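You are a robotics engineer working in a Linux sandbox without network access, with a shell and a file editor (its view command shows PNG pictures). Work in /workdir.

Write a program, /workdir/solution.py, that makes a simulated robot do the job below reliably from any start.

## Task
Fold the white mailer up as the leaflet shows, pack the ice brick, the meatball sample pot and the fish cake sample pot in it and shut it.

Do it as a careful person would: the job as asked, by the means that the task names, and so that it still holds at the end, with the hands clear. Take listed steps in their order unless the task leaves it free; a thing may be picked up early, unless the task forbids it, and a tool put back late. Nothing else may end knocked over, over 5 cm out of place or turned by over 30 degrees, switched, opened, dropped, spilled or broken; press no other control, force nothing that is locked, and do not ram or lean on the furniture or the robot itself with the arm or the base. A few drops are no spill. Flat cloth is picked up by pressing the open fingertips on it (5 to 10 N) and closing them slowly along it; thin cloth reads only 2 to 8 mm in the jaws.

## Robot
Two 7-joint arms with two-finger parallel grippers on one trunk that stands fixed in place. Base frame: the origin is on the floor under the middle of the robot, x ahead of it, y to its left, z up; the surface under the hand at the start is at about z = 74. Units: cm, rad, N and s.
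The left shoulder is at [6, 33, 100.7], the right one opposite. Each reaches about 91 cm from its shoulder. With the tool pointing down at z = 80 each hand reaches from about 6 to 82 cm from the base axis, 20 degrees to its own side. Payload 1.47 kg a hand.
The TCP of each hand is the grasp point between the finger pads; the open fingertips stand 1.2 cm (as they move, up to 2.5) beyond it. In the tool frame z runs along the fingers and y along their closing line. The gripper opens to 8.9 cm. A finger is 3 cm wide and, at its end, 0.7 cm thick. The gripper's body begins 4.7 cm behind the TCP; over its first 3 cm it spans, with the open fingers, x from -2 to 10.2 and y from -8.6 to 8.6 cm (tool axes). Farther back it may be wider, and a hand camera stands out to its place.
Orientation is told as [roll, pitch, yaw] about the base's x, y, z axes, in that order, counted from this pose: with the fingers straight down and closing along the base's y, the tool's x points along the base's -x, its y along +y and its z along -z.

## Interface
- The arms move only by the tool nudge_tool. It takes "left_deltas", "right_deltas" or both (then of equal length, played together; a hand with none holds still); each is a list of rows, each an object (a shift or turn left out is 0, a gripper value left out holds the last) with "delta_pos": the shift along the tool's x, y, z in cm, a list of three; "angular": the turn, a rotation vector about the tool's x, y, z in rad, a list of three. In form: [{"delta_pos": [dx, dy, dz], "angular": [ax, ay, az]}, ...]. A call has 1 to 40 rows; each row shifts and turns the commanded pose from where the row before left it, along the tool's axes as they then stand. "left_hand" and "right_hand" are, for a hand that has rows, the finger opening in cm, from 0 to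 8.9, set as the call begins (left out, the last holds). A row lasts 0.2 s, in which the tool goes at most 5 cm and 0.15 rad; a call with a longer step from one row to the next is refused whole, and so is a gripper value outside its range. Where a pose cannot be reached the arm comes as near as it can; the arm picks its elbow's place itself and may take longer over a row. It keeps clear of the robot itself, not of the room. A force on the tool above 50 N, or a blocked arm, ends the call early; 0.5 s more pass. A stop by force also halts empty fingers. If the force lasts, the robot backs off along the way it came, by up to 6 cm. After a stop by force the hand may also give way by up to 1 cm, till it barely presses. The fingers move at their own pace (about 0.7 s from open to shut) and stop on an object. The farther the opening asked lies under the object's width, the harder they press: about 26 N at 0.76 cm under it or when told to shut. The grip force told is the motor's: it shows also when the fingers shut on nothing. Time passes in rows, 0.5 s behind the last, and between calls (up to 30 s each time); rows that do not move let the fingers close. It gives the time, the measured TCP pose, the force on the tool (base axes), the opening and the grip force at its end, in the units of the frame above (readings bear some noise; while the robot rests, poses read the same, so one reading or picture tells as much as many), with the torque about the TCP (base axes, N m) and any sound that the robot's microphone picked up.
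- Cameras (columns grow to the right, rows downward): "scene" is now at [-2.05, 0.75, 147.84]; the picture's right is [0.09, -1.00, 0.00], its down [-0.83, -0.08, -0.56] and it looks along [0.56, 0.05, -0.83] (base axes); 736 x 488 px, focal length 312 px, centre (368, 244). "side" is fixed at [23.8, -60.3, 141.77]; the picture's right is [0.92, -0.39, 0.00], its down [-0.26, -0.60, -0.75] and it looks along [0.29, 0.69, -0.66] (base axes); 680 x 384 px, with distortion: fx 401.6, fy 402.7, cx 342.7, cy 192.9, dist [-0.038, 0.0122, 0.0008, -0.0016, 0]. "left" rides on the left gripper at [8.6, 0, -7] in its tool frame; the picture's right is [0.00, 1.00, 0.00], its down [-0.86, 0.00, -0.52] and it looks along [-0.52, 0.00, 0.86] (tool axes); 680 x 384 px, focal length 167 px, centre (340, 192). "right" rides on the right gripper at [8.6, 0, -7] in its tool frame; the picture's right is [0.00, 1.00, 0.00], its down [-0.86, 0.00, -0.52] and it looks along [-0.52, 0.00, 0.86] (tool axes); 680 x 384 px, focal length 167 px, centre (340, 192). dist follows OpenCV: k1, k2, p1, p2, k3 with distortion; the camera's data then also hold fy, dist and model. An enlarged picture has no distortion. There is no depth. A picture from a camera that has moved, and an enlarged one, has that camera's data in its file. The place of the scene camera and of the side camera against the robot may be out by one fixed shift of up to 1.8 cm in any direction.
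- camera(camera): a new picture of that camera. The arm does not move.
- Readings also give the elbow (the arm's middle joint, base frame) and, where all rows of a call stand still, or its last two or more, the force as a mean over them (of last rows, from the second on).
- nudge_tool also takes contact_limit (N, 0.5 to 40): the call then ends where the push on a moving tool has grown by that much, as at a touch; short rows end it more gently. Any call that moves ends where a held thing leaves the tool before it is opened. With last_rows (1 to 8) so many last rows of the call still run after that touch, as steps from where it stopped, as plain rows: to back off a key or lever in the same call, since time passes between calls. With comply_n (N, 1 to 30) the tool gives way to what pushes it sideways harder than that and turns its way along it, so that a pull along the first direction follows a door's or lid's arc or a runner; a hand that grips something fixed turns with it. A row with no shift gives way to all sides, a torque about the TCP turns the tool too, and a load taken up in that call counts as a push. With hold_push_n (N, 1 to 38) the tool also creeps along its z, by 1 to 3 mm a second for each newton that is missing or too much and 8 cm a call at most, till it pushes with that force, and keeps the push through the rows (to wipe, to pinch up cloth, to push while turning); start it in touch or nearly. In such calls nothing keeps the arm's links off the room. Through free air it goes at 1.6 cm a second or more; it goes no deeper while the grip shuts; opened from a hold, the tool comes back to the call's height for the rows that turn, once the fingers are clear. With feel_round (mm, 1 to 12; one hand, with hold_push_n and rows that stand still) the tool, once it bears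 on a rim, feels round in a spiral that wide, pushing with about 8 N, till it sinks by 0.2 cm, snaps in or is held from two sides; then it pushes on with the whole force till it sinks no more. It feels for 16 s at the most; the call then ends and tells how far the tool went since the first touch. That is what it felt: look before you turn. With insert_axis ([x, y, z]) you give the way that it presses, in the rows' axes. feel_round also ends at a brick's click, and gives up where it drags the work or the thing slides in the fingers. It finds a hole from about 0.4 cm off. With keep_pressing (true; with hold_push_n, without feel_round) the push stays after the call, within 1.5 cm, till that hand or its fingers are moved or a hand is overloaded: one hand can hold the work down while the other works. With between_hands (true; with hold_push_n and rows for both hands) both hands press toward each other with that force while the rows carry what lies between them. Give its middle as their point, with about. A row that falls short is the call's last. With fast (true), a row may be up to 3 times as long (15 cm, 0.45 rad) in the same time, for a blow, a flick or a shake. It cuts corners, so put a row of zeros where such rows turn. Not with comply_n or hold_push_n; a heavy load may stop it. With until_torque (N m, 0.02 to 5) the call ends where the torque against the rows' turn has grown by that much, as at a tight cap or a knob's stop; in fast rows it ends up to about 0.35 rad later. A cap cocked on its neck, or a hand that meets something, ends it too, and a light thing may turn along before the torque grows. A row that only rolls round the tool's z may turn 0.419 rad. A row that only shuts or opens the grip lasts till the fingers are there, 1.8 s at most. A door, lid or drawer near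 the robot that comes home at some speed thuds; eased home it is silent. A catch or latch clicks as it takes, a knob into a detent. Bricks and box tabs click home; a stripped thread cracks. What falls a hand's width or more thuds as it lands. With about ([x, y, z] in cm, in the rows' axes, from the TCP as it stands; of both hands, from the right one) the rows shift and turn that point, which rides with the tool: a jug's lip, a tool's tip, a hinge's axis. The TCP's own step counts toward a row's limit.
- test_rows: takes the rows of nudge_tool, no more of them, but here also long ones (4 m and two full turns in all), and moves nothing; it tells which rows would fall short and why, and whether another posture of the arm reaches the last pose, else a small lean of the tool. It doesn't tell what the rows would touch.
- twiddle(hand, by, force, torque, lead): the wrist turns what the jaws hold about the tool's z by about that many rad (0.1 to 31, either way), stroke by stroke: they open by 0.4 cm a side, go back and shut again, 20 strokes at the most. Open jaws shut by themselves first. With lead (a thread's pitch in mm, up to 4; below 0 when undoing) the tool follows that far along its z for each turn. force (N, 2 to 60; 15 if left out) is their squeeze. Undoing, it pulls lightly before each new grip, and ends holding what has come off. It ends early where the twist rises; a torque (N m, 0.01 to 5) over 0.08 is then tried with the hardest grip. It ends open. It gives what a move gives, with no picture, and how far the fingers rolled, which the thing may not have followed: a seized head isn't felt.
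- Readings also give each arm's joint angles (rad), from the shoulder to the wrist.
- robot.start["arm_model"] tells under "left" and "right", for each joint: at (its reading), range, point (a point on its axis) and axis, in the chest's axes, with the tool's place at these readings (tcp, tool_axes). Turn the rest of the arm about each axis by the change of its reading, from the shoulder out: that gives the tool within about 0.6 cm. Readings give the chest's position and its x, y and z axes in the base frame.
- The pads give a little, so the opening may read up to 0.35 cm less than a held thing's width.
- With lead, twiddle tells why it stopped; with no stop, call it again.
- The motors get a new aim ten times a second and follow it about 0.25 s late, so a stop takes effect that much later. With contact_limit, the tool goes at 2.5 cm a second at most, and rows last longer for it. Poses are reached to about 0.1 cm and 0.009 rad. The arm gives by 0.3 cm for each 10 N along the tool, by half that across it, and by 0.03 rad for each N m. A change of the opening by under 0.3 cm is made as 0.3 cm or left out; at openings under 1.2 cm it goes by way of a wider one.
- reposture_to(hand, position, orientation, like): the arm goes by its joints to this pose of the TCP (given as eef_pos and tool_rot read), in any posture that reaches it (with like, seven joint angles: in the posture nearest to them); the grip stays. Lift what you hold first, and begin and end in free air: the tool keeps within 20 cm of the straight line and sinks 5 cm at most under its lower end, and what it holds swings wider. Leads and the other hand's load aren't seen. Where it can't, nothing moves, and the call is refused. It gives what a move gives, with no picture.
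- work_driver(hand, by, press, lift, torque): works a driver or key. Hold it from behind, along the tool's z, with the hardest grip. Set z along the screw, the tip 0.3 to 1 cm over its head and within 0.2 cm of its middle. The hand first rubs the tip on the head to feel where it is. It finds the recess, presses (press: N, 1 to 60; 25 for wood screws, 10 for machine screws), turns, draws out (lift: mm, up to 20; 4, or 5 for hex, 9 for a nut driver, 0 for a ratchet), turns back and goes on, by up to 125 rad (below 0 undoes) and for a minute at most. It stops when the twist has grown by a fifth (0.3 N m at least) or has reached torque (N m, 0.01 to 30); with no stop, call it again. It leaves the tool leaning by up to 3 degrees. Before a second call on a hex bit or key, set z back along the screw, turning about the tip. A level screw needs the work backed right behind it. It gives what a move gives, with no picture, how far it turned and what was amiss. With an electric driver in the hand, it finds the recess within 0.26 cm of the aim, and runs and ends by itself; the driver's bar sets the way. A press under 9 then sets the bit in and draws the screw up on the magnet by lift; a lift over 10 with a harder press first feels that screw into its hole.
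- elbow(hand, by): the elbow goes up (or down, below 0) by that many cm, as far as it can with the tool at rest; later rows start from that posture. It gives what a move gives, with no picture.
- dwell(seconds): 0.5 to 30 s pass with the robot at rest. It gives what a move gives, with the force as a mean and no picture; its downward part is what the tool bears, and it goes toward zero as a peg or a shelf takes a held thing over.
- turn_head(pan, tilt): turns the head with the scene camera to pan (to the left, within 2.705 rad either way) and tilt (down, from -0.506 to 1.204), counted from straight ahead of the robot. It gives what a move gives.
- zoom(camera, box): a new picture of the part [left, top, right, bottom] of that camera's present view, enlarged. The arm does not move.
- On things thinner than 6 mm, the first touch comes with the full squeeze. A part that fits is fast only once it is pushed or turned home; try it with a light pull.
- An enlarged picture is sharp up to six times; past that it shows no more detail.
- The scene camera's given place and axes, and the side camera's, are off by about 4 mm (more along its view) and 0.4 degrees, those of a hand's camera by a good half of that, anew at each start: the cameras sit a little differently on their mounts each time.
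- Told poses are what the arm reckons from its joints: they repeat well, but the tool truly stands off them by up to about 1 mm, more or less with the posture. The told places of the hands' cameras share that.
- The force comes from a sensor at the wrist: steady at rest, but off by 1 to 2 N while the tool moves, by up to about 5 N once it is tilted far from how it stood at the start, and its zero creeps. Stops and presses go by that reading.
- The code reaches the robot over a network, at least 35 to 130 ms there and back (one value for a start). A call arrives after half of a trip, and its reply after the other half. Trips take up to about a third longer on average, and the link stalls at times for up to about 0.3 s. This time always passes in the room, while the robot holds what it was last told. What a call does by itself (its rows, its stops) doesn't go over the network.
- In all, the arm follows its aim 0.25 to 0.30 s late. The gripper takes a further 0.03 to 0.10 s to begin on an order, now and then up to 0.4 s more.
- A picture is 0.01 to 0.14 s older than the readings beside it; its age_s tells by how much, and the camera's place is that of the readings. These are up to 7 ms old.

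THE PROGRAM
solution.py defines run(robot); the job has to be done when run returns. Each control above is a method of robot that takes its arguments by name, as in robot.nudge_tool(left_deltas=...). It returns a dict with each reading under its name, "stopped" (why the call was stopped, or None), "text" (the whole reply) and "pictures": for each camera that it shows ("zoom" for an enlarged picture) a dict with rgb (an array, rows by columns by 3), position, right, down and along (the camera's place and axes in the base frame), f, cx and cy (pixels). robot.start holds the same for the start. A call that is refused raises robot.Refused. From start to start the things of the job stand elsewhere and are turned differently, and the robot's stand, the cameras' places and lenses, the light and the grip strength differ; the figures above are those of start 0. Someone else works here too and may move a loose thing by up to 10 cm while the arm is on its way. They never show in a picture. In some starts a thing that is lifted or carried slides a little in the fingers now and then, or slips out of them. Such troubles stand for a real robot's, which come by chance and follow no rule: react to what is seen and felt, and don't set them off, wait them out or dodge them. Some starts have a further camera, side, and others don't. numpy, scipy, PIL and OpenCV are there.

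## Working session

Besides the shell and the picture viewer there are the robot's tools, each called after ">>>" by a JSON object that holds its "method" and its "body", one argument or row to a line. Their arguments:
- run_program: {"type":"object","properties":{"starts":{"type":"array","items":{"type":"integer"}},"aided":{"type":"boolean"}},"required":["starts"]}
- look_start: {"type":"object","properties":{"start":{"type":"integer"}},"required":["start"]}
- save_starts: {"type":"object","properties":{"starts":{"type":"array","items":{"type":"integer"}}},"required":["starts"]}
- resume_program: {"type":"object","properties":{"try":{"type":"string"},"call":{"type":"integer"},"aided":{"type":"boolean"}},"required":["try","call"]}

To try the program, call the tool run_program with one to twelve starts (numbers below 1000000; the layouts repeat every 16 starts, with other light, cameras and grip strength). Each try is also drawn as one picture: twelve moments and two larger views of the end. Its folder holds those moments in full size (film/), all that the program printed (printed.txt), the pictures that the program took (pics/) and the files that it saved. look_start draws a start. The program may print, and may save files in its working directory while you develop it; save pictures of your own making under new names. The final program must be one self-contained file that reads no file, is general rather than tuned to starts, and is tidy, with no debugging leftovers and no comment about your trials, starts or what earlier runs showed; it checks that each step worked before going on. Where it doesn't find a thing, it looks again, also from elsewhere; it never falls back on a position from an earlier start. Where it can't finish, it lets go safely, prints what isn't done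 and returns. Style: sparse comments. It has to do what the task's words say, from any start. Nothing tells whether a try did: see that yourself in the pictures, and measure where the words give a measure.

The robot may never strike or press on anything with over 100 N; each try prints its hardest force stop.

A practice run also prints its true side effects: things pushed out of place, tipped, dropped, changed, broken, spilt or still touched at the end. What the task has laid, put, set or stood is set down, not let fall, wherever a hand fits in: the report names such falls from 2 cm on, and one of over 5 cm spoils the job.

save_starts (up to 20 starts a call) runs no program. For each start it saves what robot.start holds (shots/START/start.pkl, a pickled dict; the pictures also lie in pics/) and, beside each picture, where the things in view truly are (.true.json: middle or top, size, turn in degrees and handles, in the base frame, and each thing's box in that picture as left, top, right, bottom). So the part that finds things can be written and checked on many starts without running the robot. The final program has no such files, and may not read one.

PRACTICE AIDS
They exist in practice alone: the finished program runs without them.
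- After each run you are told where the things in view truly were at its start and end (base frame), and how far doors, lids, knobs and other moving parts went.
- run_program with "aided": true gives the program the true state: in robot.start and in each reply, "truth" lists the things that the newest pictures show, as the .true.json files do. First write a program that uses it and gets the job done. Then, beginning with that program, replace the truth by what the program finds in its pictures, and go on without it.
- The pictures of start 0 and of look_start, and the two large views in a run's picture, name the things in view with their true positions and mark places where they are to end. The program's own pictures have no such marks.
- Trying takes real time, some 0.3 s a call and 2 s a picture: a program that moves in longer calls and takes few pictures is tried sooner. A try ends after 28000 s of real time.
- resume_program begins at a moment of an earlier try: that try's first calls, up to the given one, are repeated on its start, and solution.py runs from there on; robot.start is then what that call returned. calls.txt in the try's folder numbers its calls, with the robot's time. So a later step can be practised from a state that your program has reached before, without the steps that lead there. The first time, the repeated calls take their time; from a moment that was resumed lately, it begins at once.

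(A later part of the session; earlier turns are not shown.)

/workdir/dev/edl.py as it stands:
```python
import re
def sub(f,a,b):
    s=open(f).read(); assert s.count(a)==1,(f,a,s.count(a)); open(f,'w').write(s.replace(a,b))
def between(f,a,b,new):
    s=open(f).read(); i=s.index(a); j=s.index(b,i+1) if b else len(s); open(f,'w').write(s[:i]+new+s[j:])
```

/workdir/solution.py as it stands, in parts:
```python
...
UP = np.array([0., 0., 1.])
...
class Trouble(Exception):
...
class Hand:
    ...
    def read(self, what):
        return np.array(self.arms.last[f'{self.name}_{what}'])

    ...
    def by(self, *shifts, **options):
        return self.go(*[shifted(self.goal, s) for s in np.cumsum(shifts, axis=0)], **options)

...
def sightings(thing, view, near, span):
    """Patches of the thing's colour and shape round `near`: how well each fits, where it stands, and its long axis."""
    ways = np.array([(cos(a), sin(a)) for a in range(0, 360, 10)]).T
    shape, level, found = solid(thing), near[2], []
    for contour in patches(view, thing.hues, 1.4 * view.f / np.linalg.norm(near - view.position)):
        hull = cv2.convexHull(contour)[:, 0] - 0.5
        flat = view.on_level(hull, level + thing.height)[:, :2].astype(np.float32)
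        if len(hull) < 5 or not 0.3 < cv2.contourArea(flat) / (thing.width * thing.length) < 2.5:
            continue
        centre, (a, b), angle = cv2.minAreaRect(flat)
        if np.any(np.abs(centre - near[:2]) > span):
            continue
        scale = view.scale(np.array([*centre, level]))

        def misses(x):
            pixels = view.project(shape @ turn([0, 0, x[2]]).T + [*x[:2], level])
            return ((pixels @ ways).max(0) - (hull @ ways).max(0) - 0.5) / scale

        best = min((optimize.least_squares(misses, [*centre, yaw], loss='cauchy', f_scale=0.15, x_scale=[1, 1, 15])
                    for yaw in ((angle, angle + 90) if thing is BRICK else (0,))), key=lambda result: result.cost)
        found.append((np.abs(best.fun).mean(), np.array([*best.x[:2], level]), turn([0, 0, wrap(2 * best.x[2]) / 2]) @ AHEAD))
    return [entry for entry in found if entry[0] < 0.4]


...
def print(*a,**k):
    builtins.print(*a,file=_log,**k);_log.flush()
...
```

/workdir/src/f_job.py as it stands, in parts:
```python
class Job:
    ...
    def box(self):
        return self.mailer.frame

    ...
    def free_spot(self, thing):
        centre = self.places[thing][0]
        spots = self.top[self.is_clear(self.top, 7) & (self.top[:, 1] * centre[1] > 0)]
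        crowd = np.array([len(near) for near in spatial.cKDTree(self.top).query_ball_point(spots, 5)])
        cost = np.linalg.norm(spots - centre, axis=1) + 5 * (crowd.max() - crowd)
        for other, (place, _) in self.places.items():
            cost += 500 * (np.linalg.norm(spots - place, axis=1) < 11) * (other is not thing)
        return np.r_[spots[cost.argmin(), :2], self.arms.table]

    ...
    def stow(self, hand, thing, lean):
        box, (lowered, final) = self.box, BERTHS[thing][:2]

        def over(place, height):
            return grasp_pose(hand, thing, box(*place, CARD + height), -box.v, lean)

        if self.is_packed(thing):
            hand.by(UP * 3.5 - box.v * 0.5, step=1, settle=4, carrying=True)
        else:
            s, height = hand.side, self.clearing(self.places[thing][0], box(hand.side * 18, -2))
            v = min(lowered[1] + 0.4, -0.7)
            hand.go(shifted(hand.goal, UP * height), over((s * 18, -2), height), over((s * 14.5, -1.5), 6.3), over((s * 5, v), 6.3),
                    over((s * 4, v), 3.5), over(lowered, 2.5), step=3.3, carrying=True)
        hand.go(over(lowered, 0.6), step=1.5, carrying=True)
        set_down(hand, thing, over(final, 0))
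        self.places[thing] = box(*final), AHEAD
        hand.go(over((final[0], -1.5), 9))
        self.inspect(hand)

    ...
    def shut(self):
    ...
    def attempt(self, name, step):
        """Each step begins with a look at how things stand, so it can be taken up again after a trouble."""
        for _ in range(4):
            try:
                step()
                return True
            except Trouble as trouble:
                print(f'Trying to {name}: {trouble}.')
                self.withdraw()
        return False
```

>>> {"method": "resume_program", "body": {
  "try": "078_start22",
  "call": 350,
  "aided": true
}}

```text
start 22: the program ran to its end; ended at 701 s after 48 calls; force stops 0; side effects: sample ice was dropped, not set down; ice brick was let fall 6 cm into its place; picture: runs/079_start22/film.png
truly, at the start (base frame, cm): white mailer middle [51.9, 0.0, 74.1], turned 31.0 degrees; ice brick middle [56.1, -29.4, 75.0], turned -104.0 degrees; white mailer inside top [51.7, 0.3, 74.3], turned 31.0 degrees; meatball sample pot middle [57.2, 32.9, 75.1], turned 94.0 degrees; fish cake sample pot middle [60.9, 25.2, 75.1], turned 167.0 degrees; white mailer left front ear middle [46.3, -12.4, 74.1], turned to -0.0 degrees (shut 90.0, open 0.0); white mailer front wall middle [56.0, -6.7, 74.1], turned to 0.0 degrees (shut 90.0, open 0.0); white mailer tuck flap middle [40.1, 19.4, 74.1], turned to -0.0 degrees (shut 90.0, open 0.0); white mailer lid middle [43.9, 13.2, 74.1], turned to -0.0 degrees (shut 90.0, open 0.0); white mailer left outer wall middle [41.7, -6.3, 74.1], turned to -0.0 degrees (shut 90.0, open 0.0); white mailer left wall top middle [39.1, -7.8, 74.1], turned to -0.0 degrees (shut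 90.0, open 0.0); white mailer right lid wing middle [52.5, 18.5, 74.1], turned to 0.0 degrees (shut 90.0, open 0.0); white mailer left inner wall middle [36.7, -9.4, 74.1], turned to -0.0 degrees (shut 90.0, open 0.0); white mailer right front ear middle [65.5, -0.7, 74.1], turned to -0.0 degrees (shut 90.0, open 0.0); white mailer back wall middle [47.8, 6.6, 74.1], turned to -0.0 degrees (shut 90.0, open 0.0); white mailer left lid wing middle [35.2, 7.9, 74.1], turned to 0.0 degrees (shut 90.0, open 0.0)
truly, at the end (base frame, cm): white mailer middle [45.7, -0.2, 74.1], turned 90.0 degrees; ice brick middle [45.4, -4.1, 75.3], turned -89.0 degrees; white mailer inside top [45.3, -0.2, 74.3], turned 90.0 degrees; meatball sample pot middle [64.0, 40.0, 75.1], turned 123.0 degrees; fish cake sample pot middle [53.0, 44.1, 75.1], turned 168.0 degrees; white mailer tuck flap middle [40.5, -0.2, 91.7], turned to 0.2 degrees (shut 90.0, open 0.0); white mailer lid middle [40.5, -0.2, 84.4], turned to 0.8 degrees (shut 90.0, open 0.0); white mailer right lid wing middle [40.4, 9.9, 84.5], turned to 0.1 degrees (shut 90.0, open 0.0); white mailer left lid wing middle [40.6, -10.3, 84.5], turned to 0.2 degrees (shut 90.0, open 0.0); white mailer right wall top middle [45.6, 8.8, 79.5], turned to 89.3 degrees (shut 90.0, open 0.0); white mailer left wall top middle [45.7, -9.2, 79.5], turned to 89.8 degrees (shut 90.0, open 0.0); white mailer right outer wall middle [45.6, 9.2, 76.8], turned to 89.5 degrees (shut 90.0, open 0.0); white mailer right front ear middle [48.5, 8.8, 76.6], turned to 89.4 degrees (shut 90.0, open 0.0); white mailer right inner wall middle [45.6, 8.5, 76.9], turned to 90.0 degrees (shut 90.0, open 0.0); white mailer right back ear middle [42.7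, 8.8, 76.7], turned to 89.4 degrees (shut 90.0, open 0.0); white mailer front wall middle [50.8, -0.2, 76.8], turned to 90.5 degrees (shut 90.0, open 0.0)
truly, parts that move: white mailer left front ear turns from 90 (shut) to 0 (open) degrees: -0 at the start, -0 to 155.9 on the way, 89.4 at the end; white mailer front wall turns from 90 (shut) to 0 (open) degrees: 0 at the start, 0 to 131.1 on the way, 90.5 at the end; white mailer tuck flap turns from 90 (shut) to 0 (open) degrees: -0 at the start, -0 to 2.5 on the way, 0.2 at the end; white mailer lid turns from 90 (shut) to 0 (open) degrees: -0 at the start, -0.3 to 7.6 on the way, 0.8 at the end; white mailer left outer wall turns from 90 (shut) to 0 (open) degrees: -0 at the start, -0 to 90.5 on the way, 89.5 at the end; white mailer left wall top turns from 90 (shut) to 0 (open) degrees: -0 at the start, -0 to 99.1 on the way, 89.8 at the end; white mailer right lid wing turns from 90 (shut) to 0 (open) degrees: 0 at the start, 0 to 0.2 on the way, 0.1 at the end; white mailer left inner wall turns from 90 (shut) to 0 (open) degrees: -0 at the start, -0 to 108.5 on the way, 89.4 at the end
```

```bash
cd /workdir && cat > /tmp/e1.py <<'E'
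exec(open('/workdir/dev/edl.py').read())
f='src/f_job.py'
sub(f,"            hand.by(UP * 3.5 - box.v * 0.5, step=1, settle=4, carrying=True)\n","            hand.by(UP * 1.8, step=1, settle=2, carrying=True)\n")
sub(f,"        crowd = np.array([len(near)","        if not len(spots):\n            raise Trouble(f'there is no free spot for the {thing.name}')\n        crowd = np.array([len(near)")
E
python3 /tmp/e1.py
cat > dev/tail.py <<'E'


def run(robot):
    job = Job(robot)
    steps = job.steps()
    for done, (name, step) in enumerate(steps):
        if not job.attempt(name, step):
            print('Not done:', ', '.join(name for name, _ in steps[done:]) + '.')
            return
    for thing in job.tipped:
        print(f'The {thing.name} is in the mailer but does not stand upright.')
    print('The mailer is folded, packed and shut.')
E
cat > dev/final.sh <<'E'
#!/bin/bash
cd /workdir
cat src/[a-y]_*.py dev/tail.py | grep -v -E "^\s+sh\(|^\s+print\('(touch|resumed|edge|park|levels|packed)'" > solution.py
python3 -m py_compile solution.py && wc -l solution.py
E
chmod +x dev/final.sh; dev/final.sh; grep -n "print(\|sh(" solution.py; python3 -m pyflakes solution.py 2>&1 | head; python3 - <<'E'
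import ast,re
s=open('/workdir/solution.py').read();t=ast.parse(s)
for n in ast.walk(t):
    if isinstance(n,(ast.FunctionDef,ast.ClassDef)) and len(re.findall(r'\b'+n.name+r'\b',s))<2: print('unused',n.name)
    if isinstance(n,ast.FunctionDef):
        used={m.id for m in ast.walk(n) if isinstance(m,ast.Name) and isinstance(m.ctx,ast.Load)}
        for a in n.args.args+n.args.kwonlyargs:
            if a.arg not in used and a.arg!='self': print('arg',n.name,a.arg)
        for m in ast.walk(n):
            if isinstance(m,ast.Name) and isinstance(m.ctx,ast.Store) and m.id not in used and m.id!='_': print('var',n.name,m.id)
for n in t.body:
    if isinstance(n,ast.Assign):
        for m in ast.walk(n.targets[0]):
            if isinstance(m,ast.Name) and len(re.findall(r'\b'+m.id+r'\b',s))<2: print('const',m.id)
print(max(map(len,s.split('\n'))),sum(len(l)>140 for l in s.split('\n')))
E
```

```text
1632 solution.py
1618:                print(f'Trying to {name}: {trouble}.')
1628:            print('Not done:', ', '.join(name for name, _ in steps[done:]) + '.')
1631:        print(f'The {thing.name} is in the mailer but does not stand upright.')
1632:    print('The mailer is folded, packed and shut.')
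python3.13: No module named pyflakes
var sightings b
unused run
unused __call__
146 6
```

```bash
cd /workdir && cat > /tmp/e1.py <<'E'
exec(open('/workdir/dev/edl.py').read())
sub('src/b_vision.py',"centre, (a, b), angle = cv2.minAreaRect(flat)","centre, _, angle = cv2.minAreaRect(flat)")
sub('src/f_job.py',"            except Trouble as trouble:\n                print(f'Trying","            except (Trouble, ValueError) as trouble:\n                print(f'Trying")
E
python3 /tmp/e1.py; dev/final.sh; cp solution.py dev/final_v1.py.txt
```

```text
1632 solution.py
Traceback (most recent call last):
  File "/tmp/e1.py", line 2, in <module>
    sub('src/b_vision.py',"centre, (a, b), angle = cv2.minAreaRect(flat)","centre, _, angle = cv2.minAreaRect(flat)")
    ~~~^^^^^^^^^^^^^^^^^^^^^^^^^^^^^^^^^^^^^^^^^^^^^^^^^^^^^^^^^^^^^^^^^^^^^^^^^^^^^^^^^^^^^^^^^^^^^^^^^^^^^^^^^^^^^^
  File "<string>", line 3, in sub
AssertionError: ('src/b_vision.py', 'centre, (a, b), angle = cv2.minAreaRect(flat)', 0)
```

>>> {"method": "run_program", "body": {
  "starts": [100,101,102,103,104,105,106,107],
  "aided": false
}}

```text
start 100: the program ran to its end; ended at 862 s after 503 calls; force stops 0; side effects: none; picture: runs/080_start100/film.png
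truly, at the start (base frame, cm): white mailer middle [61.9, -8.2, 74.1], turned 18.0 degrees; ice brick middle [64.0, -40.8, 75.0], turned -60.0 degrees; white mailer inside top [61.7, -7.8, 74.3], turned 18.0 degrees; meatball sample pot middle [71.8, 21.1, 75.1], turned -156.0 degrees; fish cake sample pot middle [54.9, 36.0, 75.1], turned -102.0 degrees; white mailer tuck flap middle [54.8, 13.4, 74.1], turned to -0.0 degrees (shut 90.0, open 0.0); white mailer left lid wing middle [47.4, 3.4, 74.1], turned to 0.0 degrees (shut 90.0, open 0.0); white mailer left inner wall middle [44.9, -13.8, 74.1], turned to -0.0 degrees (shut 90.0, open 0.0); white mailer lid middle [57.1, 6.5, 74.1], turned to -0.0 degrees (shut 90.0, open 0.0); white mailer left wall top middle [47.6, -12.9, 74.1], turned to -0.0 degrees (shut 90.0, open 0.0); white mailer left front ear middle [53.6, -19.0, 74.1], turned to -0.0 degrees (shut 90.0, open 0.0); white mailer left outer wall middle [50.5, -12.0, 74.1], turned to -0.0 degrees (shut 90.0, open 0.0); white mailer left back ear middle [48.8, -4.4, 74.1], turned to 0.0 degrees (shut 90.0, open 0.0); white mailer back wall middle [59.4, -0.8, 74.1], turned to -0.0 degrees (shut 90.0, open 0.0); white mailer right lid wing middle [66.7, 9.7, 74.1], turned to 0.0 degrees (shut 90.0, open 0.0); white mailer front wall middle [64.3, -15.6, 74.1], turned to 0.0 degrees (shut 90.0, open 0.0)
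truly, at the end (base frame, cm): white mailer middle [53.1, 0.0, 74.1], turned 88.0 degrees; ice brick middle [52.4, -4.3, 75.3], turned -91.0 degrees; white mailer inside top [52.7, 0.0, 74.3], turned 88.0 degrees; meatball sample pot middle [50.6, 1.9, 75.4], turned -123.0 degrees; fish cake sample pot middle [54.7, 4.2, 75.4], turned -103.0 degrees; white mailer left wall top middle [52.9, -9.0, 79.5], turned to 89.9 degrees (shut 90.0, open 0.0); white mailer right wall top middle [53.4, 9.1, 79.5], turned to 89.3 degrees (shut 90.0, open 0.0); white mailer left back ear middle [50.0, -8.9, 76.6], turned to 89.4 degrees (shut 90.0, open 0.0); white mailer right back ear middle [50.6, 9.1, 76.6], turned to 89.4 degrees (shut 90.0, open 0.0); white mailer left outer wall middle [52.9, -9.3, 76.8], turned to 89.5 degrees (shut 90.0, open 0.0); white mailer right outer wall middle [53.4, 9.4, 76.8], turned to 89.5 degrees (shut 90.0, open 0.0); white mailer left inner wall middle [52.9, -8.6, 76.9], turned to 89.3 degrees (shut 90.0, open 0.0); white mailer left lid wing middle [52.8, -8.0, 77.3], turned to 94.5 degrees (shut 90.0, open 0.0); white mailer right inner wall middle [53.4, 8.7, 76.9], turned to 89.9 degrees (shut 90.0, open 0.0); white mailer right lid wing middle [53.3, 8.2, 77.3], turned to 91.6 degrees (shut 90.0, open 0.0); white mailer left front ear middle [55.8, -9.1, 76.7], turned to 89.4 degrees (shut 90.0, open 0.0)
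truly, parts that move: white mailer tuck flap turns from 90 (shut) to 0 (open) degrees: -0 at the start, -0 to 124.9 on the way, 88.3 at the end; white mailer left lid wing turns from 90 (shut) to 0 (open) degrees: 0 at the start, -0.4 to 159 on the way, 94.5 at the end; white mailer left inner wall turns from 90 (shut) to 0 (open) degrees: -0 at the start, -0 to 108.4 on the way, 89.3 at the end; white mailer lid turns from 90 (shut) to 0 (open) degrees: -0 at the start, -0.4 to 91.2 on the way, 91.2 at the end; white mailer left wall top turns from 90 (shut) to 0 (open) degrees: -0 at the start, -0 to 98.6 on the way, 89.9 at the end; white mailer left front ear turns from 90 (shut) to 0 (open) degrees: -0 at the start, -0 to 155.8 on the way, 89.4 at the end; white mailer left outer wall turns from 90 (shut) to 0 (open) degrees: -0 at the start, -0 to 90.5 on the way, 89.5 at the end; white mailer left back ear turns from 90 (shut) to 0 (open) degrees: 0 at the start, -21 to 159.4 on the way, 89.4 at the end
The mailer is folded, packed and shut.

start 101: the program ran to its end; ended at 866 s after 496 calls; force stops 0; side effects: none; picture: runs/080_start101/film.png
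truly, at the start (base frame, cm): white mailer middle [43.1, 8.5, 74.1], turned -108.0 degrees; ice brick middle [53.6, -20.0, 75.0], turned -176.0 degrees; white mailer inside top [43.5, 8.4, 74.3], turned -108.0 degrees; meatball sample pot middle [46.5, 38.8, 75.1], turned 41.0 degrees; fish cake sample pot middle [62.6, 31.3, 75.1], turned -63.0 degrees; white mailer left inner wall middle [48.6, 25.6, 74.1], turned to -0.0 degrees (shut 90.0, open 0.0); white mailer left wall top middle [47.7, 22.8, 74.1], turned to -0.0 degrees (shut 90.0, open 0.0); white mailer left front ear middle [39.3, 21.6, 74.1], turned to -0.0 degrees (shut 90.0, open 0.0); white mailer right lid wing middle [54.8, -5.8, 74.1], turned to 0.0 degrees (shut 90.0, open 0.0); white mailer left outer wall middle [46.8, 20.0, 74.1], turned to -0.0 degrees (shut 90.0, open 0.0); white mailer right back ear middle [47.0, -4.5, 74.1], turned to 0.0 degrees (shut 90.0, open 0.0); white mailer lid middle [57.8, 3.8, 74.1], turned to -0.0 degrees (shut 90.0, open 0.0); white mailer back wall middle [50.6, 6.2, 74.1], turned to -0.0 degrees (shut 90.0, open 0.0); white mailer right outer wall middle [39.5, -2.9, 74.1], turned to -0.0 degrees (shut 90.0, open 0.0); white mailer right wall top middle [38.6, -5.7, 74.1], turned to -0.0 degrees (shut 90.0, open 0.0); white mailer tuck flap middle [64.8, 1.6, 74.1], turned to -0.0 degrees (shut 90.0, open 0.0)
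truly, at the end (base frame, cm): white mailer middle [46.0, -0.4, 74.1], turned 89.0 degrees; ice brick middle [45.6, -4.8, 75.3], turned -90.0 degrees; white mailer inside top [45.6, -0.4, 74.3], turned 89.0 degrees; meatball sample pot middle [43.6, 1.5, 75.4], turned 42.0 degrees; fish cake sample pot middle [47.6, 3.6, 75.4], turned -64.0 degrees; white mailer left wall top middle [45.9, -9.4, 79.5], turned to 89.0 degrees (shut 90.0, open 0.0); white mailer right wall top middle [46.1, 8.6, 79.4], turned to 90.5 degrees (shut 90.0, open 0.0); white mailer left back ear middle [43.0, -9.4, 76.6], turned to 89.4 degrees (shut 90.0, open 0.0); white mailer left outer wall middle [45.9, -9.7, 76.8], turned to 89.5 degrees (shut 90.0, open 0.0); white mailer right back ear middle [43.3, 8.7, 76.6], turned to 89.4 degrees (shut 90.0, open 0.0); white mailer left inner wall middle [45.9, -9.0, 76.9], turned to 90.2 degrees (shut 90.0, open 0.0); white mailer right outer wall middle [46.1, 9.0, 76.8], turned to 89.5 degrees (shut 90.0, open 0.0); white mailer left lid wing middle [45.8, -8.4, 77.3], turned to 94.5 degrees (shut 90.0, open 0.0); white mailer left front ear middle [48.8, -9.4, 76.7], turned to 89.4 degrees (shut 90.0, open 0.0); white mailer right inner wall middle [46.1, 8.2, 76.9], turned to 88.7 degrees (shut 90.0, open 0.0); white mailer right lid wing middle [46.1, 7.7, 77.3], turned to 93.7 degrees (shut 90.0, open 0.0)
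truly, parts that move: white mailer left inner wall turns from 90 (shut) to 0 (open) degrees: -0 at the start, -0 to 108.9 on the way, 90.2 at the end; white mailer left wall top turns from 90 (shut) to 0 (open) degrees: -0 at the start, -0 to 99.1 on the way, 89 at the end; white mailer left front ear turns from 90 (shut) to 0 (open) degrees: -0 at the start, -0.1 to 154.4 on the way, 89.4 at the end; white mailer right lid wing turns from 90 (shut) to 0 (open) degrees: 0 at the start, 0 to 157.8 on the way, 93.7 at the end; white mailer left outer wall turns from 90 (shut) to 0 (open) degrees: -0 at the start, -0 to 90.5 on the way, 89.5 at the end; white mailer right back ear turns from 90 (shut) to 0 (open) degrees: 0 at the start, -24.9 to 160.3 on the way, 89.4 at the end; white mailer lid turns from 90 (shut) to 0 (open) degrees: -0 at the start, -0.6 to 91.2 on the way, 91.2 at the end; white mailer back wall turns from 90 (shut) to 0 (open) degrees: -0 at the start, -0 to 146.7 on the way, 91.4 at the end
The mailer is folded, packed and shut.

start 102: the program ran to its end; ended at 879 s after 495 calls; force stops 0; side effects: none; picture: runs/080_start102/film.png
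truly, at the start (base frame, cm): white mailer middle [51.9, 0.0, 74.1], turned 31.0 degrees; ice brick middle [56.1, -29.4, 75.0], turned -104.0 degrees; white mailer inside top [51.7, 0.3, 74.3], turned 31.0 degrees; meatball sample pot middle [57.2, 32.9, 75.1], turned 94.0 degrees; fish cake sample pot middle [60.9, 25.2, 75.1], turned 167.0 degrees; white mailer right lid wing middle [52.5, 18.5, 74.1], turned to 0.0 degrees (shut 90.0, open 0.0); white mailer tuck flap middle [40.1, 19.4, 74.1], turned to -0.0 degrees (shut 90.0, open 0.0); white mailer left front ear middle [46.3, -12.4, 74.1], turned to -0.0 degrees (shut 90.0, open 0.0); white mailer lid middle [43.9, 13.2, 74.1], turned to -0.0 degrees (shut 90.0, open 0.0); white mailer left inner wall middle [36.7, -9.4, 74.1], turned to -0.0 degrees (shut 90.0, open 0.0); white mailer left wall top middle [39.1, -7.8, 74.1], turned to -0.0 degrees (shut 90.0, open 0.0); white mailer left outer wall middle [41.7, -6.3, 74.1], turned to -0.0 degrees (shut 90.0, open 0.0); white mailer right back ear middle [57.5, 12.4, 74.1], turned to 0.0 degrees (shut 90.0, open 0.0); white mailer back wall middle [47.8, 6.6, 74.1], turned to -0.0 degrees (shut 90.0, open 0.0); white mailer front wall middle [56.0, -6.7, 74.1], turned to 0.0 degrees (shut 90.0, open 0.0); white mailer left lid wing middle [35.2, 7.9, 74.1], turned to 0.0 degrees (shut 90.0, open 0.0)
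truly, at the end (base frame, cm): white mailer middle [46.0, 0.2, 74.1], turned 88.0 degrees; ice brick middle [45.4, -4.1, 75.3], turned -92.0 degrees; white mailer inside top [45.6, 0.2, 74.3], turned 88.0 degrees; meatball sample pot middle [43.4, 2.2, 75.4], turned 151.0 degrees; fish cake sample pot middle [47.4, 4.3, 75.4], turned 165.0 degrees; white mailer right wall top middle [46.3, 9.2, 79.5], turned to 88.1 degrees (shut 90.0, open 0.0); white mailer left wall top middle [45.6, -8.8, 79.5], turned to 88.9 degrees (shut 90.0, open 0.0); white mailer right back ear middle [43.5, 9.3, 76.6], turned to 89.4 degrees (shut 90.0, open 0.0); white mailer right outer wall middle [46.3, 9.5, 76.8], turned to 89.5 degrees (shut 90.0, open 0.0); white mailer left outer wall middle [45.6, -9.2, 76.8], turned to 89.5 degrees (shut 90.0, open 0.0); white mailer left back ear middle [42.7, -8.7, 76.6], turned to 89.4 degrees (shut 90.0, open 0.0); white mailer right inner wall middle [46.3, 8.8, 76.9], turned to 91.1 degrees (shut 90.0, open 0.0); white mailer right lid wing middle [46.2, 8.2, 77.3], turned to 94.2 degrees (shut 90.0, open 0.0); white mailer left inner wall middle [45.6, -8.5, 76.9], turned to 90.3 degrees (shut 90.0, open 0.0); white mailer left lid wing middle [45.6, -7.8, 77.3], turned to 95.1 degrees (shut 90.0, open 0.0); white mailer left front ear middle [48.5, -9.0, 76.7], turned to 89.4 degrees (shut 90.0, open 0.0)
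truly, parts that move: white mailer right lid wing turns from 90 (shut) to 0 (open) degrees: 0 at the start, 0 to 158.5 on the way, 94.2 at the end; white mailer tuck flap turns from 90 (shut) to 0 (open) degrees: -0 at the start, -0 to 126.7 on the way, 88.3 at the end; white mailer left front ear turns from 90 (shut) to 0 (open) degrees: -0 at the start, -0 to 152.7 on the way, 89.4 at the end; white mailer lid turns from 90 (shut) to 0 (open) degrees: -0 at the start, -0.5 to 91.2 on the way, 91.2 at the end; white mailer left inner wall turns from 90 (shut) to 0 (open) degrees: -0 at the start, -0 to 109.7 on the way, 90.3 at the end; white mailer left wall top turns from 90 (shut) to 0 (open) degrees: -0 at the start, -0 to 99.2 on the way, 88.9 at the end; white mailer left outer wall turns from 90 (shut) to 0 (open) degrees: -0 at the start, -0 to 90.5 on the way, 89.5 at the end; white mailer right back ear turns from 90 (shut) to 0 (open) degrees: 0 at the start, -25.7 to 156.7 on the way, 89.4 at the end
The mailer is folded, packed and shut.

start 103: the program ran to its end; ended at 861 s after 500 calls; force stops 0; side effects: none; picture: runs/080_start103/film.png
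truly, at the start (base frame, cm): white mailer middle [55.6, 3.2, 74.1], turned -132.0 degrees; ice brick middle [56.5, -18.6, 75.0], turned 49.0 degrees; white mailer inside top [55.9, 2.9, 74.3], turned -132.0 degrees; meatball sample pot middle [38.1, 22.9, 75.1], turned -151.0 degrees; fish cake sample pot middle [46.5, 21.5, 75.1], turned -110.0 degrees; white mailer right inner wall middle [43.6, -10.1, 74.1], turned to 0.0 degrees (shut 90.0, open 0.0); white mailer right wall top middle [45.5, -7.9, 74.1], turned to -0.0 degrees (shut 90.0, open 0.0); white mailer right outer wall middle [47.6, -5.7, 74.1], turned to -0.0 degrees (shut 90.0, open 0.0); white mailer right back ear middle [53.8, -10.3, 74.1], turned to 0.0 degrees (shut 90.0, open 0.0); white mailer right front ear middle [42.4, 0.0, 74.1], turned to -0.0 degrees (shut 90.0, open 0.0); white mailer right lid wing middle [60.3, -14.7, 74.1], turned to 0.0 degrees (shut 90.0, open 0.0); white mailer front wall middle [49.8, 8.4, 74.1], turned to 0.0 degrees (shut 90.0, open 0.0); white mailer back wall middle [61.4, -2.0, 74.1], turned to -0.0 degrees (shut 90.0, open 0.0); white mailer left front ear middle [57.4, 16.7, 74.1], turned to -0.0 degrees (shut 90.0, open 0.0); white mailer lid middle [67.1, -7.2, 74.1], turned to -0.0 degrees (shut 90.0, open 0.0); white mailer tuck flap middle [72.5, -12.0, 74.1], turned to -0.0 degrees (shut 90.0, open 0.0)
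truly, at the end (base frame, cm): white mailer middle [46.1, 0.1, 74.1], turned 88.0 degrees; ice brick middle [45.5, -4.2, 75.3], turned 90.0 degrees; white mailer inside top [45.7, 0.1, 74.3], turned 88.0 degrees; meatball sample pot middle [43.7, 2.0, 75.4], turned -153.0 degrees; fish cake sample pot middle [47.7, 4.2, 75.4], turned -112.0 degrees; white mailer left wall top middle [45.9, -9.0, 79.5], turned to 89.0 degrees (shut 90.0, open 0.0); white mailer right wall top middle [46.4, 9.1, 79.5], turned to 88.1 degrees (shut 90.0, open 0.0); white mailer right back ear middle [43.6, 9.2, 76.6], turned to 89.4 degrees (shut 90.0, open 0.0); white mailer left outer wall middle [45.8, -9.3, 76.8], turned to 89.5 degrees (shut 90.0, open 0.0); white mailer left back ear middle [43.0, -8.9, 76.6], turned to 89.4 degrees (shut 90.0, open 0.0); white mailer right outer wall middle [46.4, 9.4, 76.8], turned to 89.5 degrees (shut 90.0, open 0.0); white mailer left inner wall middle [45.9, -8.6, 76.9], turned to 90.3 degrees (shut 90.0, open 0.0); white mailer right inner wall middle [46.4, 8.7, 76.9], turned to 91.1 degrees (shut 90.0, open 0.0); white mailer left lid wing middle [45.8, -8.0, 77.3], turned to 95.1 degrees (shut 90.0, open 0.0); white mailer right lid wing middle [46.3, 8.2, 77.3], turned to 93.3 degrees (shut 90.0, open 0.0); white mailer left front ear middle [48.8, -9.0, 76.7], turned to 89.4 degrees (shut 90.0, open 0.0)
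truly, parts that move: white mailer right inner wall turns from 90 (shut) to 0 (open) degrees: 0 at the start, 0 to 109.5 on the way, 91.1 at the end; white mailer right wall top turns from 90 (shut) to 0 (open) degrees: -0 at the start, -0 to 99.2 on the way, 88.1 at the end; white mailer right outer wall turns from 90 (shut) to 0 (open) degrees: -0 at the start, -0 to 90.5 on the way, 89.5 at the end; white mailer right back ear turns from 90 (shut) to 0 (open) degrees: 0 at the start, -20.2 to 159.2 on the way, 89.4 at the end; white mailer right front ear turns from 90 (shut) to 0 (open) degrees: -0 at the start, -0 to 155.7 on the way, 89.4 at the end; white mailer right lid wing turns from 90 (shut) to 0 (open) degrees: 0 at the start, 0 to 158 on the way, 93.3 at the end; white mailer front wall turns from 90 (shut) to 0 (open) degrees: 0 at the start, 0 to 130.4 on the way, 89.1 at the end; white mailer back wall turns from 90 (shut) to 0 (open) degrees: -0 at the start, -0 to 145.1 on the way, 91.4 at the end
The mailer is folded, packed and shut.

start 104: the program ran to its end; ended at 832 s after 478 calls; force stops 0; side effects: none; picture: runs/080_start104/film.png
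truly, at the start (base frame, cm): white mailer middle [51.5, 2.0, 74.1], turned 57.0 degrees; ice brick middle [62.5, -19.9, 75.0], turned -37.0 degrees; white mailer inside top [51.1, 2.2, 74.3], turned 57.0 degrees; meatball sample pot middle [67.2, 25.5, 75.1], turned 176.0 degrees; fish cake sample pot middle [41.1, 28.1, 75.1], turned 156.0 degrees; white mailer left inner wall middle [41.9, -13.1, 74.1], turned to 0.0 degrees (shut 90.0, open 0.0); white mailer left wall top middle [43.4, -10.7, 74.1], turned to -0.0 degrees (shut 90.0, open 0.0); white mailer left outer wall middle [45.0, -8.1, 74.1], turned to -0.0 degrees (shut 90.0, open 0.0); white mailer left front ear middle [51.9, -11.6, 74.1], turned to -0.0 degrees (shut 90.0, open 0.0); white mailer right lid wing middle [43.8, 18.8, 74.1], turned to 0.0 degrees (shut 90.0, open 0.0); white mailer left back ear middle [39.0, -3.4, 74.1], turned to 0.0 degrees (shut 90.0, open 0.0); white mailer right back ear middle [51.0, 15.6, 74.1], turned to 0.0 degrees (shut 90.0, open 0.0); white mailer front wall middle [58.0, -2.2, 74.1], turned to 0.0 degrees (shut 90.0, open 0.0); white mailer left lid wing middle [33.0, 1.8, 74.1], turned to 0.0 degrees (shut 90.0, open 0.0); white mailer right inner wall middle [61.1, 17.1, 74.1], turned to 0.0 degrees (shut 90.0, open 0.0); white mailer lid middle [38.4, 10.3, 74.1], turned to -0.0 degrees (shut 90.0, open 0.0)
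truly, at the end (base frame, cm): white mailer middle [45.8, -0.2, 74.1], turned 89.0 degrees; ice brick middle [45.3, -4.5, 75.3], turned -90.0 degrees; meatball sample pot middle [43.1, 1.6, 75.4], turned -139.0 degrees; fish cake sample pot middle [47.3, 3.8, 75.4], turned 154.0 degrees; white mailer left wall top middle [45.6, -9.2, 79.5], turned to 89.5 degrees (shut 90.0, open 0.0); white mailer right wall top middle [45.9, 8.8, 79.5], turned to 88.7 degrees (shut 90.0, open 0.0); white mailer left back ear middle [42.8, -9.2, 76.6], turned to 89.4 degrees (shut 90.0, open 0.0); white mailer left outer wall middle [45.6, -9.6, 76.8], turned to 89.5 degrees (shut 90.0, open 0.0); white mailer right outer wall middle [45.9, 9.1, 76.8], turned to 89.5 degrees (shut 90.0, open 0.0); white mailer left inner wall middle [45.6, -8.9, 76.9], turned to 89.7 degrees (shut 90.0, open 0.0); white mailer left lid wing middle [45.6, -8.1, 77.3], turned to 99.7 degrees (shut 90.0, open 0.0); white mailer right inner wall middle [45.9, 8.4, 76.9], turned to 90.5 degrees (shut 90.0, open 0.0); white mailer left front ear middle [48.6, -9.3, 76.7], turned to 89.4 degrees (shut 90.0, open 0.0); white mailer right lid wing middle [45.8, 7.8, 77.3], turned to 95.0 degrees (shut 90.0, open 0.0); white mailer right front ear middle [48.9, 8.8, 76.7], turned to 89.4 degrees (shut 90.0, open 0.0)
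truly, parts that move: white mailer left inner wall turns from 90 (shut) to 0 (open) degrees: 0 at the start, 0 to 110.2 on the way, 89.7 at the end; white mailer left wall top turns from 90 (shut) to 0 (open) degrees: -0 at the start, -0 to 98.9 on the way, 89.5 at the end; white mailer left outer wall turns from 90 (shut) to 0 (open) degrees: -0 at the start, -0 to 90.5 on the way, 89.5 at the end; white mailer left front ear turns from 90 (shut) to 0 (open) degrees: -0 at the start, -0 to 155 on the way, 89.4 at the end; white mailer right lid wing turns from 90 (shut) to 0 (open) degrees: 0 at the start, 0 to 159.9 on the way, 95 at the end; white mailer left back ear turns from 90 (shut) to 0 (open) degrees: 0 at the start, -25.5 to 161.1 on the way, 89.4 at the end; white mailer right back ear turns from 90 (shut) to 0 (open) degrees: 0 at the start, -25.5 to 160.8 on the way, 89.4 at the end; white mailer front wall turns from 90 (shut) to 0 (open) degrees: 0 at the start, 0 to 131.8 on the way, 89.1 at the end
The mailer is folded, packed and shut.

start 105: the program ran to its end; ended at 906 s after 515 calls; force stops 0; side effects: none; picture: runs/080_start105/film.png
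truly, at the start (base frame, cm): white mailer middle [45.7, -10.3, 74.1], turned 106.0 degrees; ice brick middle [35.5, -33.3, 75.0], turned 116.0 degrees; white mailer inside top [45.3, -10.4, 74.3], turned 106.0 degrees; meatball sample pot middle [50.5, 14.8, 75.1], turned -77.0 degrees; fish cake sample pot middle [35.1, 17.3, 75.1], turned -105.0 degrees; white mailer left inner wall middle [50.5, -27.6, 74.1], turned to -0.0 degrees (shut 90.0, open 0.0); white mailer left wall top middle [49.7, -24.8, 74.1], turned to -0.0 degrees (shut 90.0, open 0.0); white mailer left outer wall middle [48.9, -21.9, 74.1], turned to -0.0 degrees (shut 90.0, open 0.0); white mailer left back ear middle [41.3, -23.2, 74.1], turned to 0.0 degrees (shut 90.0, open 0.0); white mailer left front ear middle [56.1, -19.1, 74.1], turned to -0.0 degrees (shut 90.0, open 0.0); white mailer left lid wing middle [33.5, -24.2, 74.1], turned to 0.0 degrees (shut 90.0, open 0.0); white mailer back wall middle [38.2, -12.4, 74.1], turned to -0.0 degrees (shut 90.0, open 0.0); white mailer right front ear middle [50.1, 2.5, 74.1], turned to -0.0 degrees (shut 90.0, open 0.0); white mailer front wall middle [53.2, -8.2, 74.1], turned to 0.0 degrees (shut 90.0, open 0.0); white mailer right inner wall middle [40.9, 6.9, 74.1], turned to 0.0 degrees (shut 90.0, open 0.0); white mailer right wall top middle [41.7, 4.1, 74.1], turned to -0.0 degrees (shut 90.0, open 0.0)
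truly, at the end (base frame, cm): white mailer middle [46.2, 0.6, 74.1], turned 87.0 degrees; ice brick middle [45.8, -3.6, 75.3], turned 90.0 degrees; white mailer inside top [45.8, 0.6, 74.3], turned 87.0 degrees; meatball sample pot middle [43.7, 2.7, 75.4], turned -125.0 degrees; fish cake sample pot middle [47.7, 4.8, 75.4], turned -107.0 degrees; white mailer right wall top middle [46.7, 9.6, 79.5], turned to 87.3 degrees (shut 90.0, open 0.0); white mailer left wall top middle [45.8, -8.4, 79.4], turned to 95.0 degrees (shut 90.0, open 0.0); white mailer right back ear middle [43.8, 9.7, 76.6], turned to 89.4 degrees (shut 90.0, open 0.0); white mailer right outer wall middle [46.7, 9.9, 76.8], turned to 89.5 degrees (shut 90.0, open 0.0); white mailer right inner wall middle [46.7, 9.2, 76.9], turned to 91.9 degrees (shut 90.0, open 0.0); white mailer right lid wing middle [46.6, 8.7, 77.3], turned to 93.0 degrees (shut 90.0, open 0.0); white mailer left outer wall middle [45.8, -8.8, 76.8], turned to 89.5 degrees (shut 90.0, open 0.0); white mailer left back ear middle [42.9, -8.3, 76.6], turned to 89.4 degrees (shut 90.0, open 0.0); white mailer right front ear middle [49.6, 9.4, 76.7], turned to 89.4 degrees (shut 90.0, open 0.0); white mailer left inner wall middle [45.8, -8.0, 76.8], turned to 84.2 degrees (shut 90.0, open 0.0); white mailer left lid wing middle [45.8, -7.4, 77.3], turned to 94.8 degrees (shut 90.0, open 0.0)
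truly, parts that move: white mailer left inner wall turns from 90 (shut) to 0 (open) degrees: -0 at the start, -0 to 108.5 on the way, 84.2 at the end; white mailer left wall top turns from 90 (shut) to 0 (open) degrees: -0 at the start, -0 to 99.1 on the way, 95 at the end; white mailer left outer wall turns from 90 (shut) to 0 (open) degrees: -0 at the start, -0 to 90.6 on the way, 89.5 at the end; white mailer left back ear turns from 90 (shut) to 0 (open) degrees: 0 at the start, -27.7 to 158.9 on the way, 89.4 at the end; white mailer left front ear turns from 90 (shut) to 0 (open) degrees: -0 at the start, -0.1 to 156.4 on the way, 89.4 at the end; white mailer left lid wing turns from 90 (shut) to 0 (open) degrees: 0 at the start, -1 to 159.9 on the way, 94.8 at the end; white mailer back wall turns from 90 (shut) to 0 (open) degrees: -0 at the start, -0 to 147.6 on the way, 91.4 at the end; white mailer right front ear turns from 90 (shut) to 0 (open) degrees: -0 at the start, -0 to 157 on the way, 89.4 at the end
The mailer is folded, packed and shut.

start 106: the program ran to its end; ended at 838 s after 479 calls; force stops 0; side effects: none; picture: runs/080_start106/film.png
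truly, at the start (base frame, cm): white mailer middle [40.2, -2.8, 74.1], turned -133.0 degrees; ice brick middle [35.4, -23.4, 75.0], turned -9.0 degrees; white mailer inside top [40.5, -3.1, 74.3], turned -133.0 degrees; meatball sample pot middle [44.2, 28.1, 75.1], turned 123.0 degrees; fish cake sample pot middle [36.1, 31.9, 75.1], turned 161.0 degrees; white mailer back wall middle [45.9, -8.2, 74.1], turned to -0.0 degrees (shut 90.0, open 0.0); white mailer left front ear middle [42.3, 10.6, 74.1], turned to -0.0 degrees (shut 90.0, open 0.0); white mailer left inner wall middle [52.5, 10.2, 74.1], turned to -0.0 degrees (shut 90.0, open 0.0); white mailer lid middle [51.5, -13.4, 74.1], turned to -0.0 degrees (shut 90.0, open 0.0); white mailer right back ear middle [38.2, -16.2, 74.1], turned to 0.0 degrees (shut 90.0, open 0.0); white mailer left wall top middle [50.5, 8.1, 74.1], turned to -0.0 degrees (shut 90.0, open 0.0); white mailer right lid wing middle [44.7, -20.8, 74.1], turned to 0.0 degrees (shut 90.0, open 0.0); white mailer left outer wall middle [48.4, 5.9, 74.1], turned to -0.0 degrees (shut 90.0, open 0.0); white mailer right outer wall middle [32.0, -11.6, 74.1], turned to -0.0 degrees (shut 90.0, open 0.0); white mailer tuck flap middle [56.8, -18.3, 74.1], turned to -0.0 degrees (shut 90.0, open 0.0); white mailer left back ear middle [53.5, 0.1, 74.1], turned to 0.0 degrees (shut 90.0, open 0.0)
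truly, at the end (base frame, cm): white mailer middle [46.0, 0.0, 74.1], turned 89.0 degrees; ice brick middle [45.4, -4.5, 75.3], turned -91.0 degrees; white mailer inside top [45.6, 0.0, 74.3], turned 89.0 degrees; meatball sample pot middle [43.5, 2.0, 75.4], turned 120.0 degrees; fish cake sample pot middle [32.9, 44.0, 75.1], turned 160.0 degrees; white mailer left wall top middle [45.8, -9.0, 79.5], turned to 90.2 degrees (shut 90.0, open 0.0); white mailer right wall top middle [46.2, 9.0, 79.5], turned to 90.1 degrees (shut 90.0, open 0.0); white mailer right back ear middle [43.4, 9.1, 76.6], turned to 89.4 degrees (shut 90.0, open 0.0); white mailer left back ear middle [42.9, -8.9, 76.6], turned to 89.4 degrees (shut 90.0, open 0.0); white mailer left outer wall middle [45.8, -9.3, 76.8], turned to 89.5 degrees (shut 90.0, open 0.0); white mailer right outer wall middle [46.2, 9.4, 76.8], turned to 89.5 degrees (shut 90.0, open 0.0); white mailer left inner wall middle [45.8, -8.6, 76.9], turned to 89.0 degrees (shut 90.0, open 0.0); white mailer right inner wall middle [46.2, 8.6, 76.9], turned to 89.1 degrees (shut 90.0, open 0.0); white mailer right lid wing middle [46.2, 8.1, 77.3], turned to 92.7 degrees (shut 90.0, open 0.0); white mailer left lid wing middle [45.8, -7.9, 77.3], turned to 100.1 degrees (shut 90.0, open 0.0); white mailer left front ear middle [48.7, -9.1, 76.7], turned to 89.4 degrees (shut 90.0, open 0.0)
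truly, parts that move: white mailer back wall turns from 90 (shut) to 0 (open) degrees: -0 at the start, -0 to 146.2 on the way, 91.4 at the end; white mailer left front ear turns from 90 (shut) to 0 (open) degrees: -0 at the start, -0.1 to 154.3 on the way, 89.4 at the end; white mailer left inner wall turns from 90 (shut) to 0 (open) degrees: -0 at the start, -0 to 107.2 on the way, 89 at the end; white mailer lid turns from 90 (shut) to 0 (open) degrees: -0 at the start, -0.5 to 91.2 on the way, 91.2 at the end; white mailer right back ear turns from 90 (shut) to 0 (open) degrees: 0 at the start, -23.3 to 157.8 on the way, 89.4 at the end; white mailer left wall top turns from 90 (shut) to 0 (open) degrees: -0 at the start, -0 to 99 on the way, 90.2 at the end; white mailer right lid wing turns from 90 (shut) to 0 (open) degrees: 0 at the start, 0 to 156.9 on the way, 92.7 at the end; white mailer left outer wall turns from 90 (shut) to 0 (open) degrees: -0 at the start, -0 to 90.5 on the way, 89.5 at the end
The fish cake sample pot is in the mailer but does not stand upright.
The mailer is folded, packed and shut.

start 107: the program ran to its end; ended at 873 s after 489 calls; force stops 0; side effects: none; picture: runs/080_start107/film.png
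truly, at the start (base frame, cm): white mailer middle [47.3, 11.0, 74.1], turned 169.0 degrees; ice brick middle [43.9, -25.9, 75.0], turned 10.0 degrees; white mailer inside top [47.2, 10.6, 74.3], turned 169.0 degrees; meatball sample pot middle [41.8, 29.3, 75.1], turned -6.0 degrees; fish cake sample pot middle [37.8, 40.1, 75.1], turned -57.0 degrees; white mailer lid middle [44.4, -4.2, 74.1], turned to -0.0 degrees (shut 90.0, open 0.0); white mailer back wall middle [45.8, 3.3, 74.1], turned to -0.0 degrees (shut 90.0, open 0.0); white mailer tuck flap middle [43.0, -11.4, 74.1], turned to -0.0 degrees (shut 90.0, open 0.0); white mailer left lid wing middle [54.3, -6.2, 74.1], turned to 0.0 degrees (shut 90.0, open 0.0); white mailer right lid wing middle [34.4, -2.4, 74.1], turned to 0.0 degrees (shut 90.0, open 0.0); white mailer left back ear middle [56.9, 1.4, 74.1], turned to 0.0 degrees (shut 90.0, open 0.0); white mailer right back ear middle [34.8, 5.5, 74.1], turned to 0.0 degrees (shut 90.0, open 0.0); white mailer left outer wall middle [59.1, 8.7, 74.1], turned to -0.0 degrees (shut 90.0, open 0.0); white mailer left wall top middle [62.0, 8.2, 74.1], turned to -0.0 degrees (shut 90.0, open 0.0); white mailer right outer wall middle [35.5, 13.2, 74.1], turned to -0.0 degrees (shut 90.0, open 0.0); white mailer right front ear middle [37.7, 20.6, 74.1], turned to -0.0 degrees (shut 90.0, open 0.0)
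truly, at the end (base frame, cm): white mailer middle [45.1, 0.0, 74.1], turned 89.0 degrees; ice brick middle [44.5, -4.2, 75.3], turned 89.0 degrees; white mailer inside top [44.7, 0.1, 74.3], turned 89.0 degrees; meatball sample pot middle [42.5, 2.1, 75.4], turned -8.0 degrees; fish cake sample pot middle [46.5, 4.2, 75.4], turned -59.0 degrees; white mailer left wall top middle [44.8, -9.0, 79.5], turned to 88.6 degrees (shut 90.0, open 0.0); white mailer right wall top middle [45.3, 9.1, 79.5], turned to 88.2 degrees (shut 90.0, open 0.0); white mailer left outer wall middle [44.8, -9.3, 76.8], turned to 89.5 degrees (shut 90.0, open 0.0); white mailer right back ear middle [42.4, 9.1, 76.6], turned to 89.4 degrees (shut 90.0, open 0.0); white mailer left back ear middle [42.0, -8.9, 76.6], turned to 89.4 degrees (shut 90.0, open 0.0); white mailer right outer wall middle [45.3, 9.4, 76.8], turned to 89.5 degrees (shut 90.0, open 0.0); white mailer left inner wall middle [44.8, -8.6, 76.9], turned to 90.6 degrees (shut 90.0, open 0.0); white mailer right inner wall middle [45.3, 8.7, 76.9], turned to 91.0 degrees (shut 90.0, open 0.0); white mailer left lid wing middle [44.8, -8.0, 77.3], turned to 94.5 degrees (shut 90.0, open 0.0); white mailer right lid wing middle [45.2, 8.1, 77.3], turned to 93.1 degrees (shut 90.0, open 0.0); white mailer left front ear middle [47.8, -9.0, 76.7], turned to 89.4 degrees (shut 90.0, open 0.0)
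truly, parts that move: white mailer lid turns from 90 (shut) to 0 (open) degrees: -0 at the start, -0.3 to 91.2 on the way, 91.2 at the end; white mailer back wall turns from 90 (shut) to 0 (open) degrees: -0 at the start, -0.1 to 147 on the way, 91.4 at the end; white mailer tuck flap turns from 90 (shut) to 0 (open) degrees: -0 at the start, -0 to 123.3 on the way, 88.3 at the end; white mailer left lid wing turns from 90 (shut) to 0 (open) degrees: 0 at the start, -0.5 to 159 on the way, 94.5 at the end; white mailer right lid wing turns from 90 (shut) to 0 (open) degrees: 0 at the start, 0 to 156.7 on the way, 93.1 at the end; white mailer left back ear turns from 90 (shut) to 0 (open) degrees: 0 at the start, -25.6 to 155.9 on the way, 89.4 at the end; white mailer right back ear turns from 90 (shut) to 0 (open) degrees: 0 at the start, -25.6 to 156.3 on the way, 89.4 at the end; white mailer left outer wall turns from 90 (shut) to 0 (open) degrees: -0 at the start, -0 to 90.5 on the way, 89.5 at the end
The mailer is folded, packed and shut.
```

```bash
cd /workdir && ls runs/080_start106/pics | grep png | tail -40 | tr '\n' ' '; grep -n -E "zoom|camera" runs/080_start106/calls.txt | tail -45 | cut -c1-120
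```

```text
361_zoom.png 395_zoom.png 396_zoom.png 397_zoom.png 399_zoom.png 400_zoom.png 401_zoom.png 403_right.png 417_zoom.png 418_zoom.png 419_zoom.png 422_zoom.png 423_zoom.png 424_zoom.png 426_left.png 439_zoom.png 440_zoom.png 441_zoom.png 444_zoom.png 445_zoom.png 446_zoom.png 448_zoom.png 449_zoom.png 450_zoom.png 456_zoom.png 457_zoom.png 465_zoom.png 466_zoom.png 474_zoom.png 475_zoom.png 490_zoom.png 491_zoom.png 496_zoom.png 497_zoom.png 498_zoom.png 502_zoom.png 503_zoom.png 527_zoom.png 528_zoom.png 529_zoom.png 296:296 539.8 s zoom
297:297 539.9 s zoom
304:304 551.3 s zoom
305:305 551.4 s zoom
315:315 573.5 s zoom
316:316 573.6 s zoom
348:348 623.0 s zoom
349:349 623.1 s zoom
350:350 623.1 s zoom
352:352 625.3 s zoom
353:353 625.4 s zoom
354:354 625.5 s zoom
356:356 628.1 s camera
370:370 648.9 s zoom
371:371 649.0 s zoom
372:372 649.2 s zoom
375:375 652.1 s zoom
376:376 652.2 s zoom
377:377 652.2 s zoom
379:379 654.7 s camera
391:391 674.2 s zoom
392:392 674.2 s zoom
393:393 674.4 s zoom
396:396 678.8 s zoom
397:397 678.9 s zoom
398:398 679.0 s zoom
400:400 680.1 s zoom
401:401 680.2 s zoom
402:402 680.3 s zoom
407:407 691.5 s zoom
408:408 691.6 s zoom
416:416 714.5 s zoom
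417:417 714.6 s zoom
424:424 743.9 s zoom
425:425 744.0 s zoom
439:439 781.0 s zoom
440:440 781.0 s zoom
445:445 790.0 s zoom
446:446 790.0 s zoom
447:447 790.1 s zoom
451:451 796.5 s zoom
452:452 796.6 s zoom
475:475 834.1 s zoom
476:476 834.2 s zoom
477:477 834.2 s zoom
```

```bash
cd /workdir && python3 - <<'E'
from PIL import Image
fs=['397','419','441']
ims=[Image.open(f'runs/080_start106/pics/{f}_zoom.png') for f in fs]
print([i.size for i in ims])
W=sum(i.width for i in ims);H=max(i.height for i in ims)
o=Image.new('RGB',(W,H));x=0
for i in ims:o.paste(i,(x,0));x+=i.width
o.thumbnail((1600,800));o.save('/tmp/a.png')
E
cat runs/080_start106/pics/441_zoom.json | head -c 800
```

```text
[(680, 384), (680, 384), (680, 384)]
{"position": [50.55, 2.63, 106.43], "right": [-0.014, -0.9999, -0.0035], "down": [-0.8558, 0.01, 0.5172], "along": [-0.5171, 0.0102, -0.8559], "f": 721.0, "cx": 262.3, "cy": 539.3, "age_s": 0.087}
```

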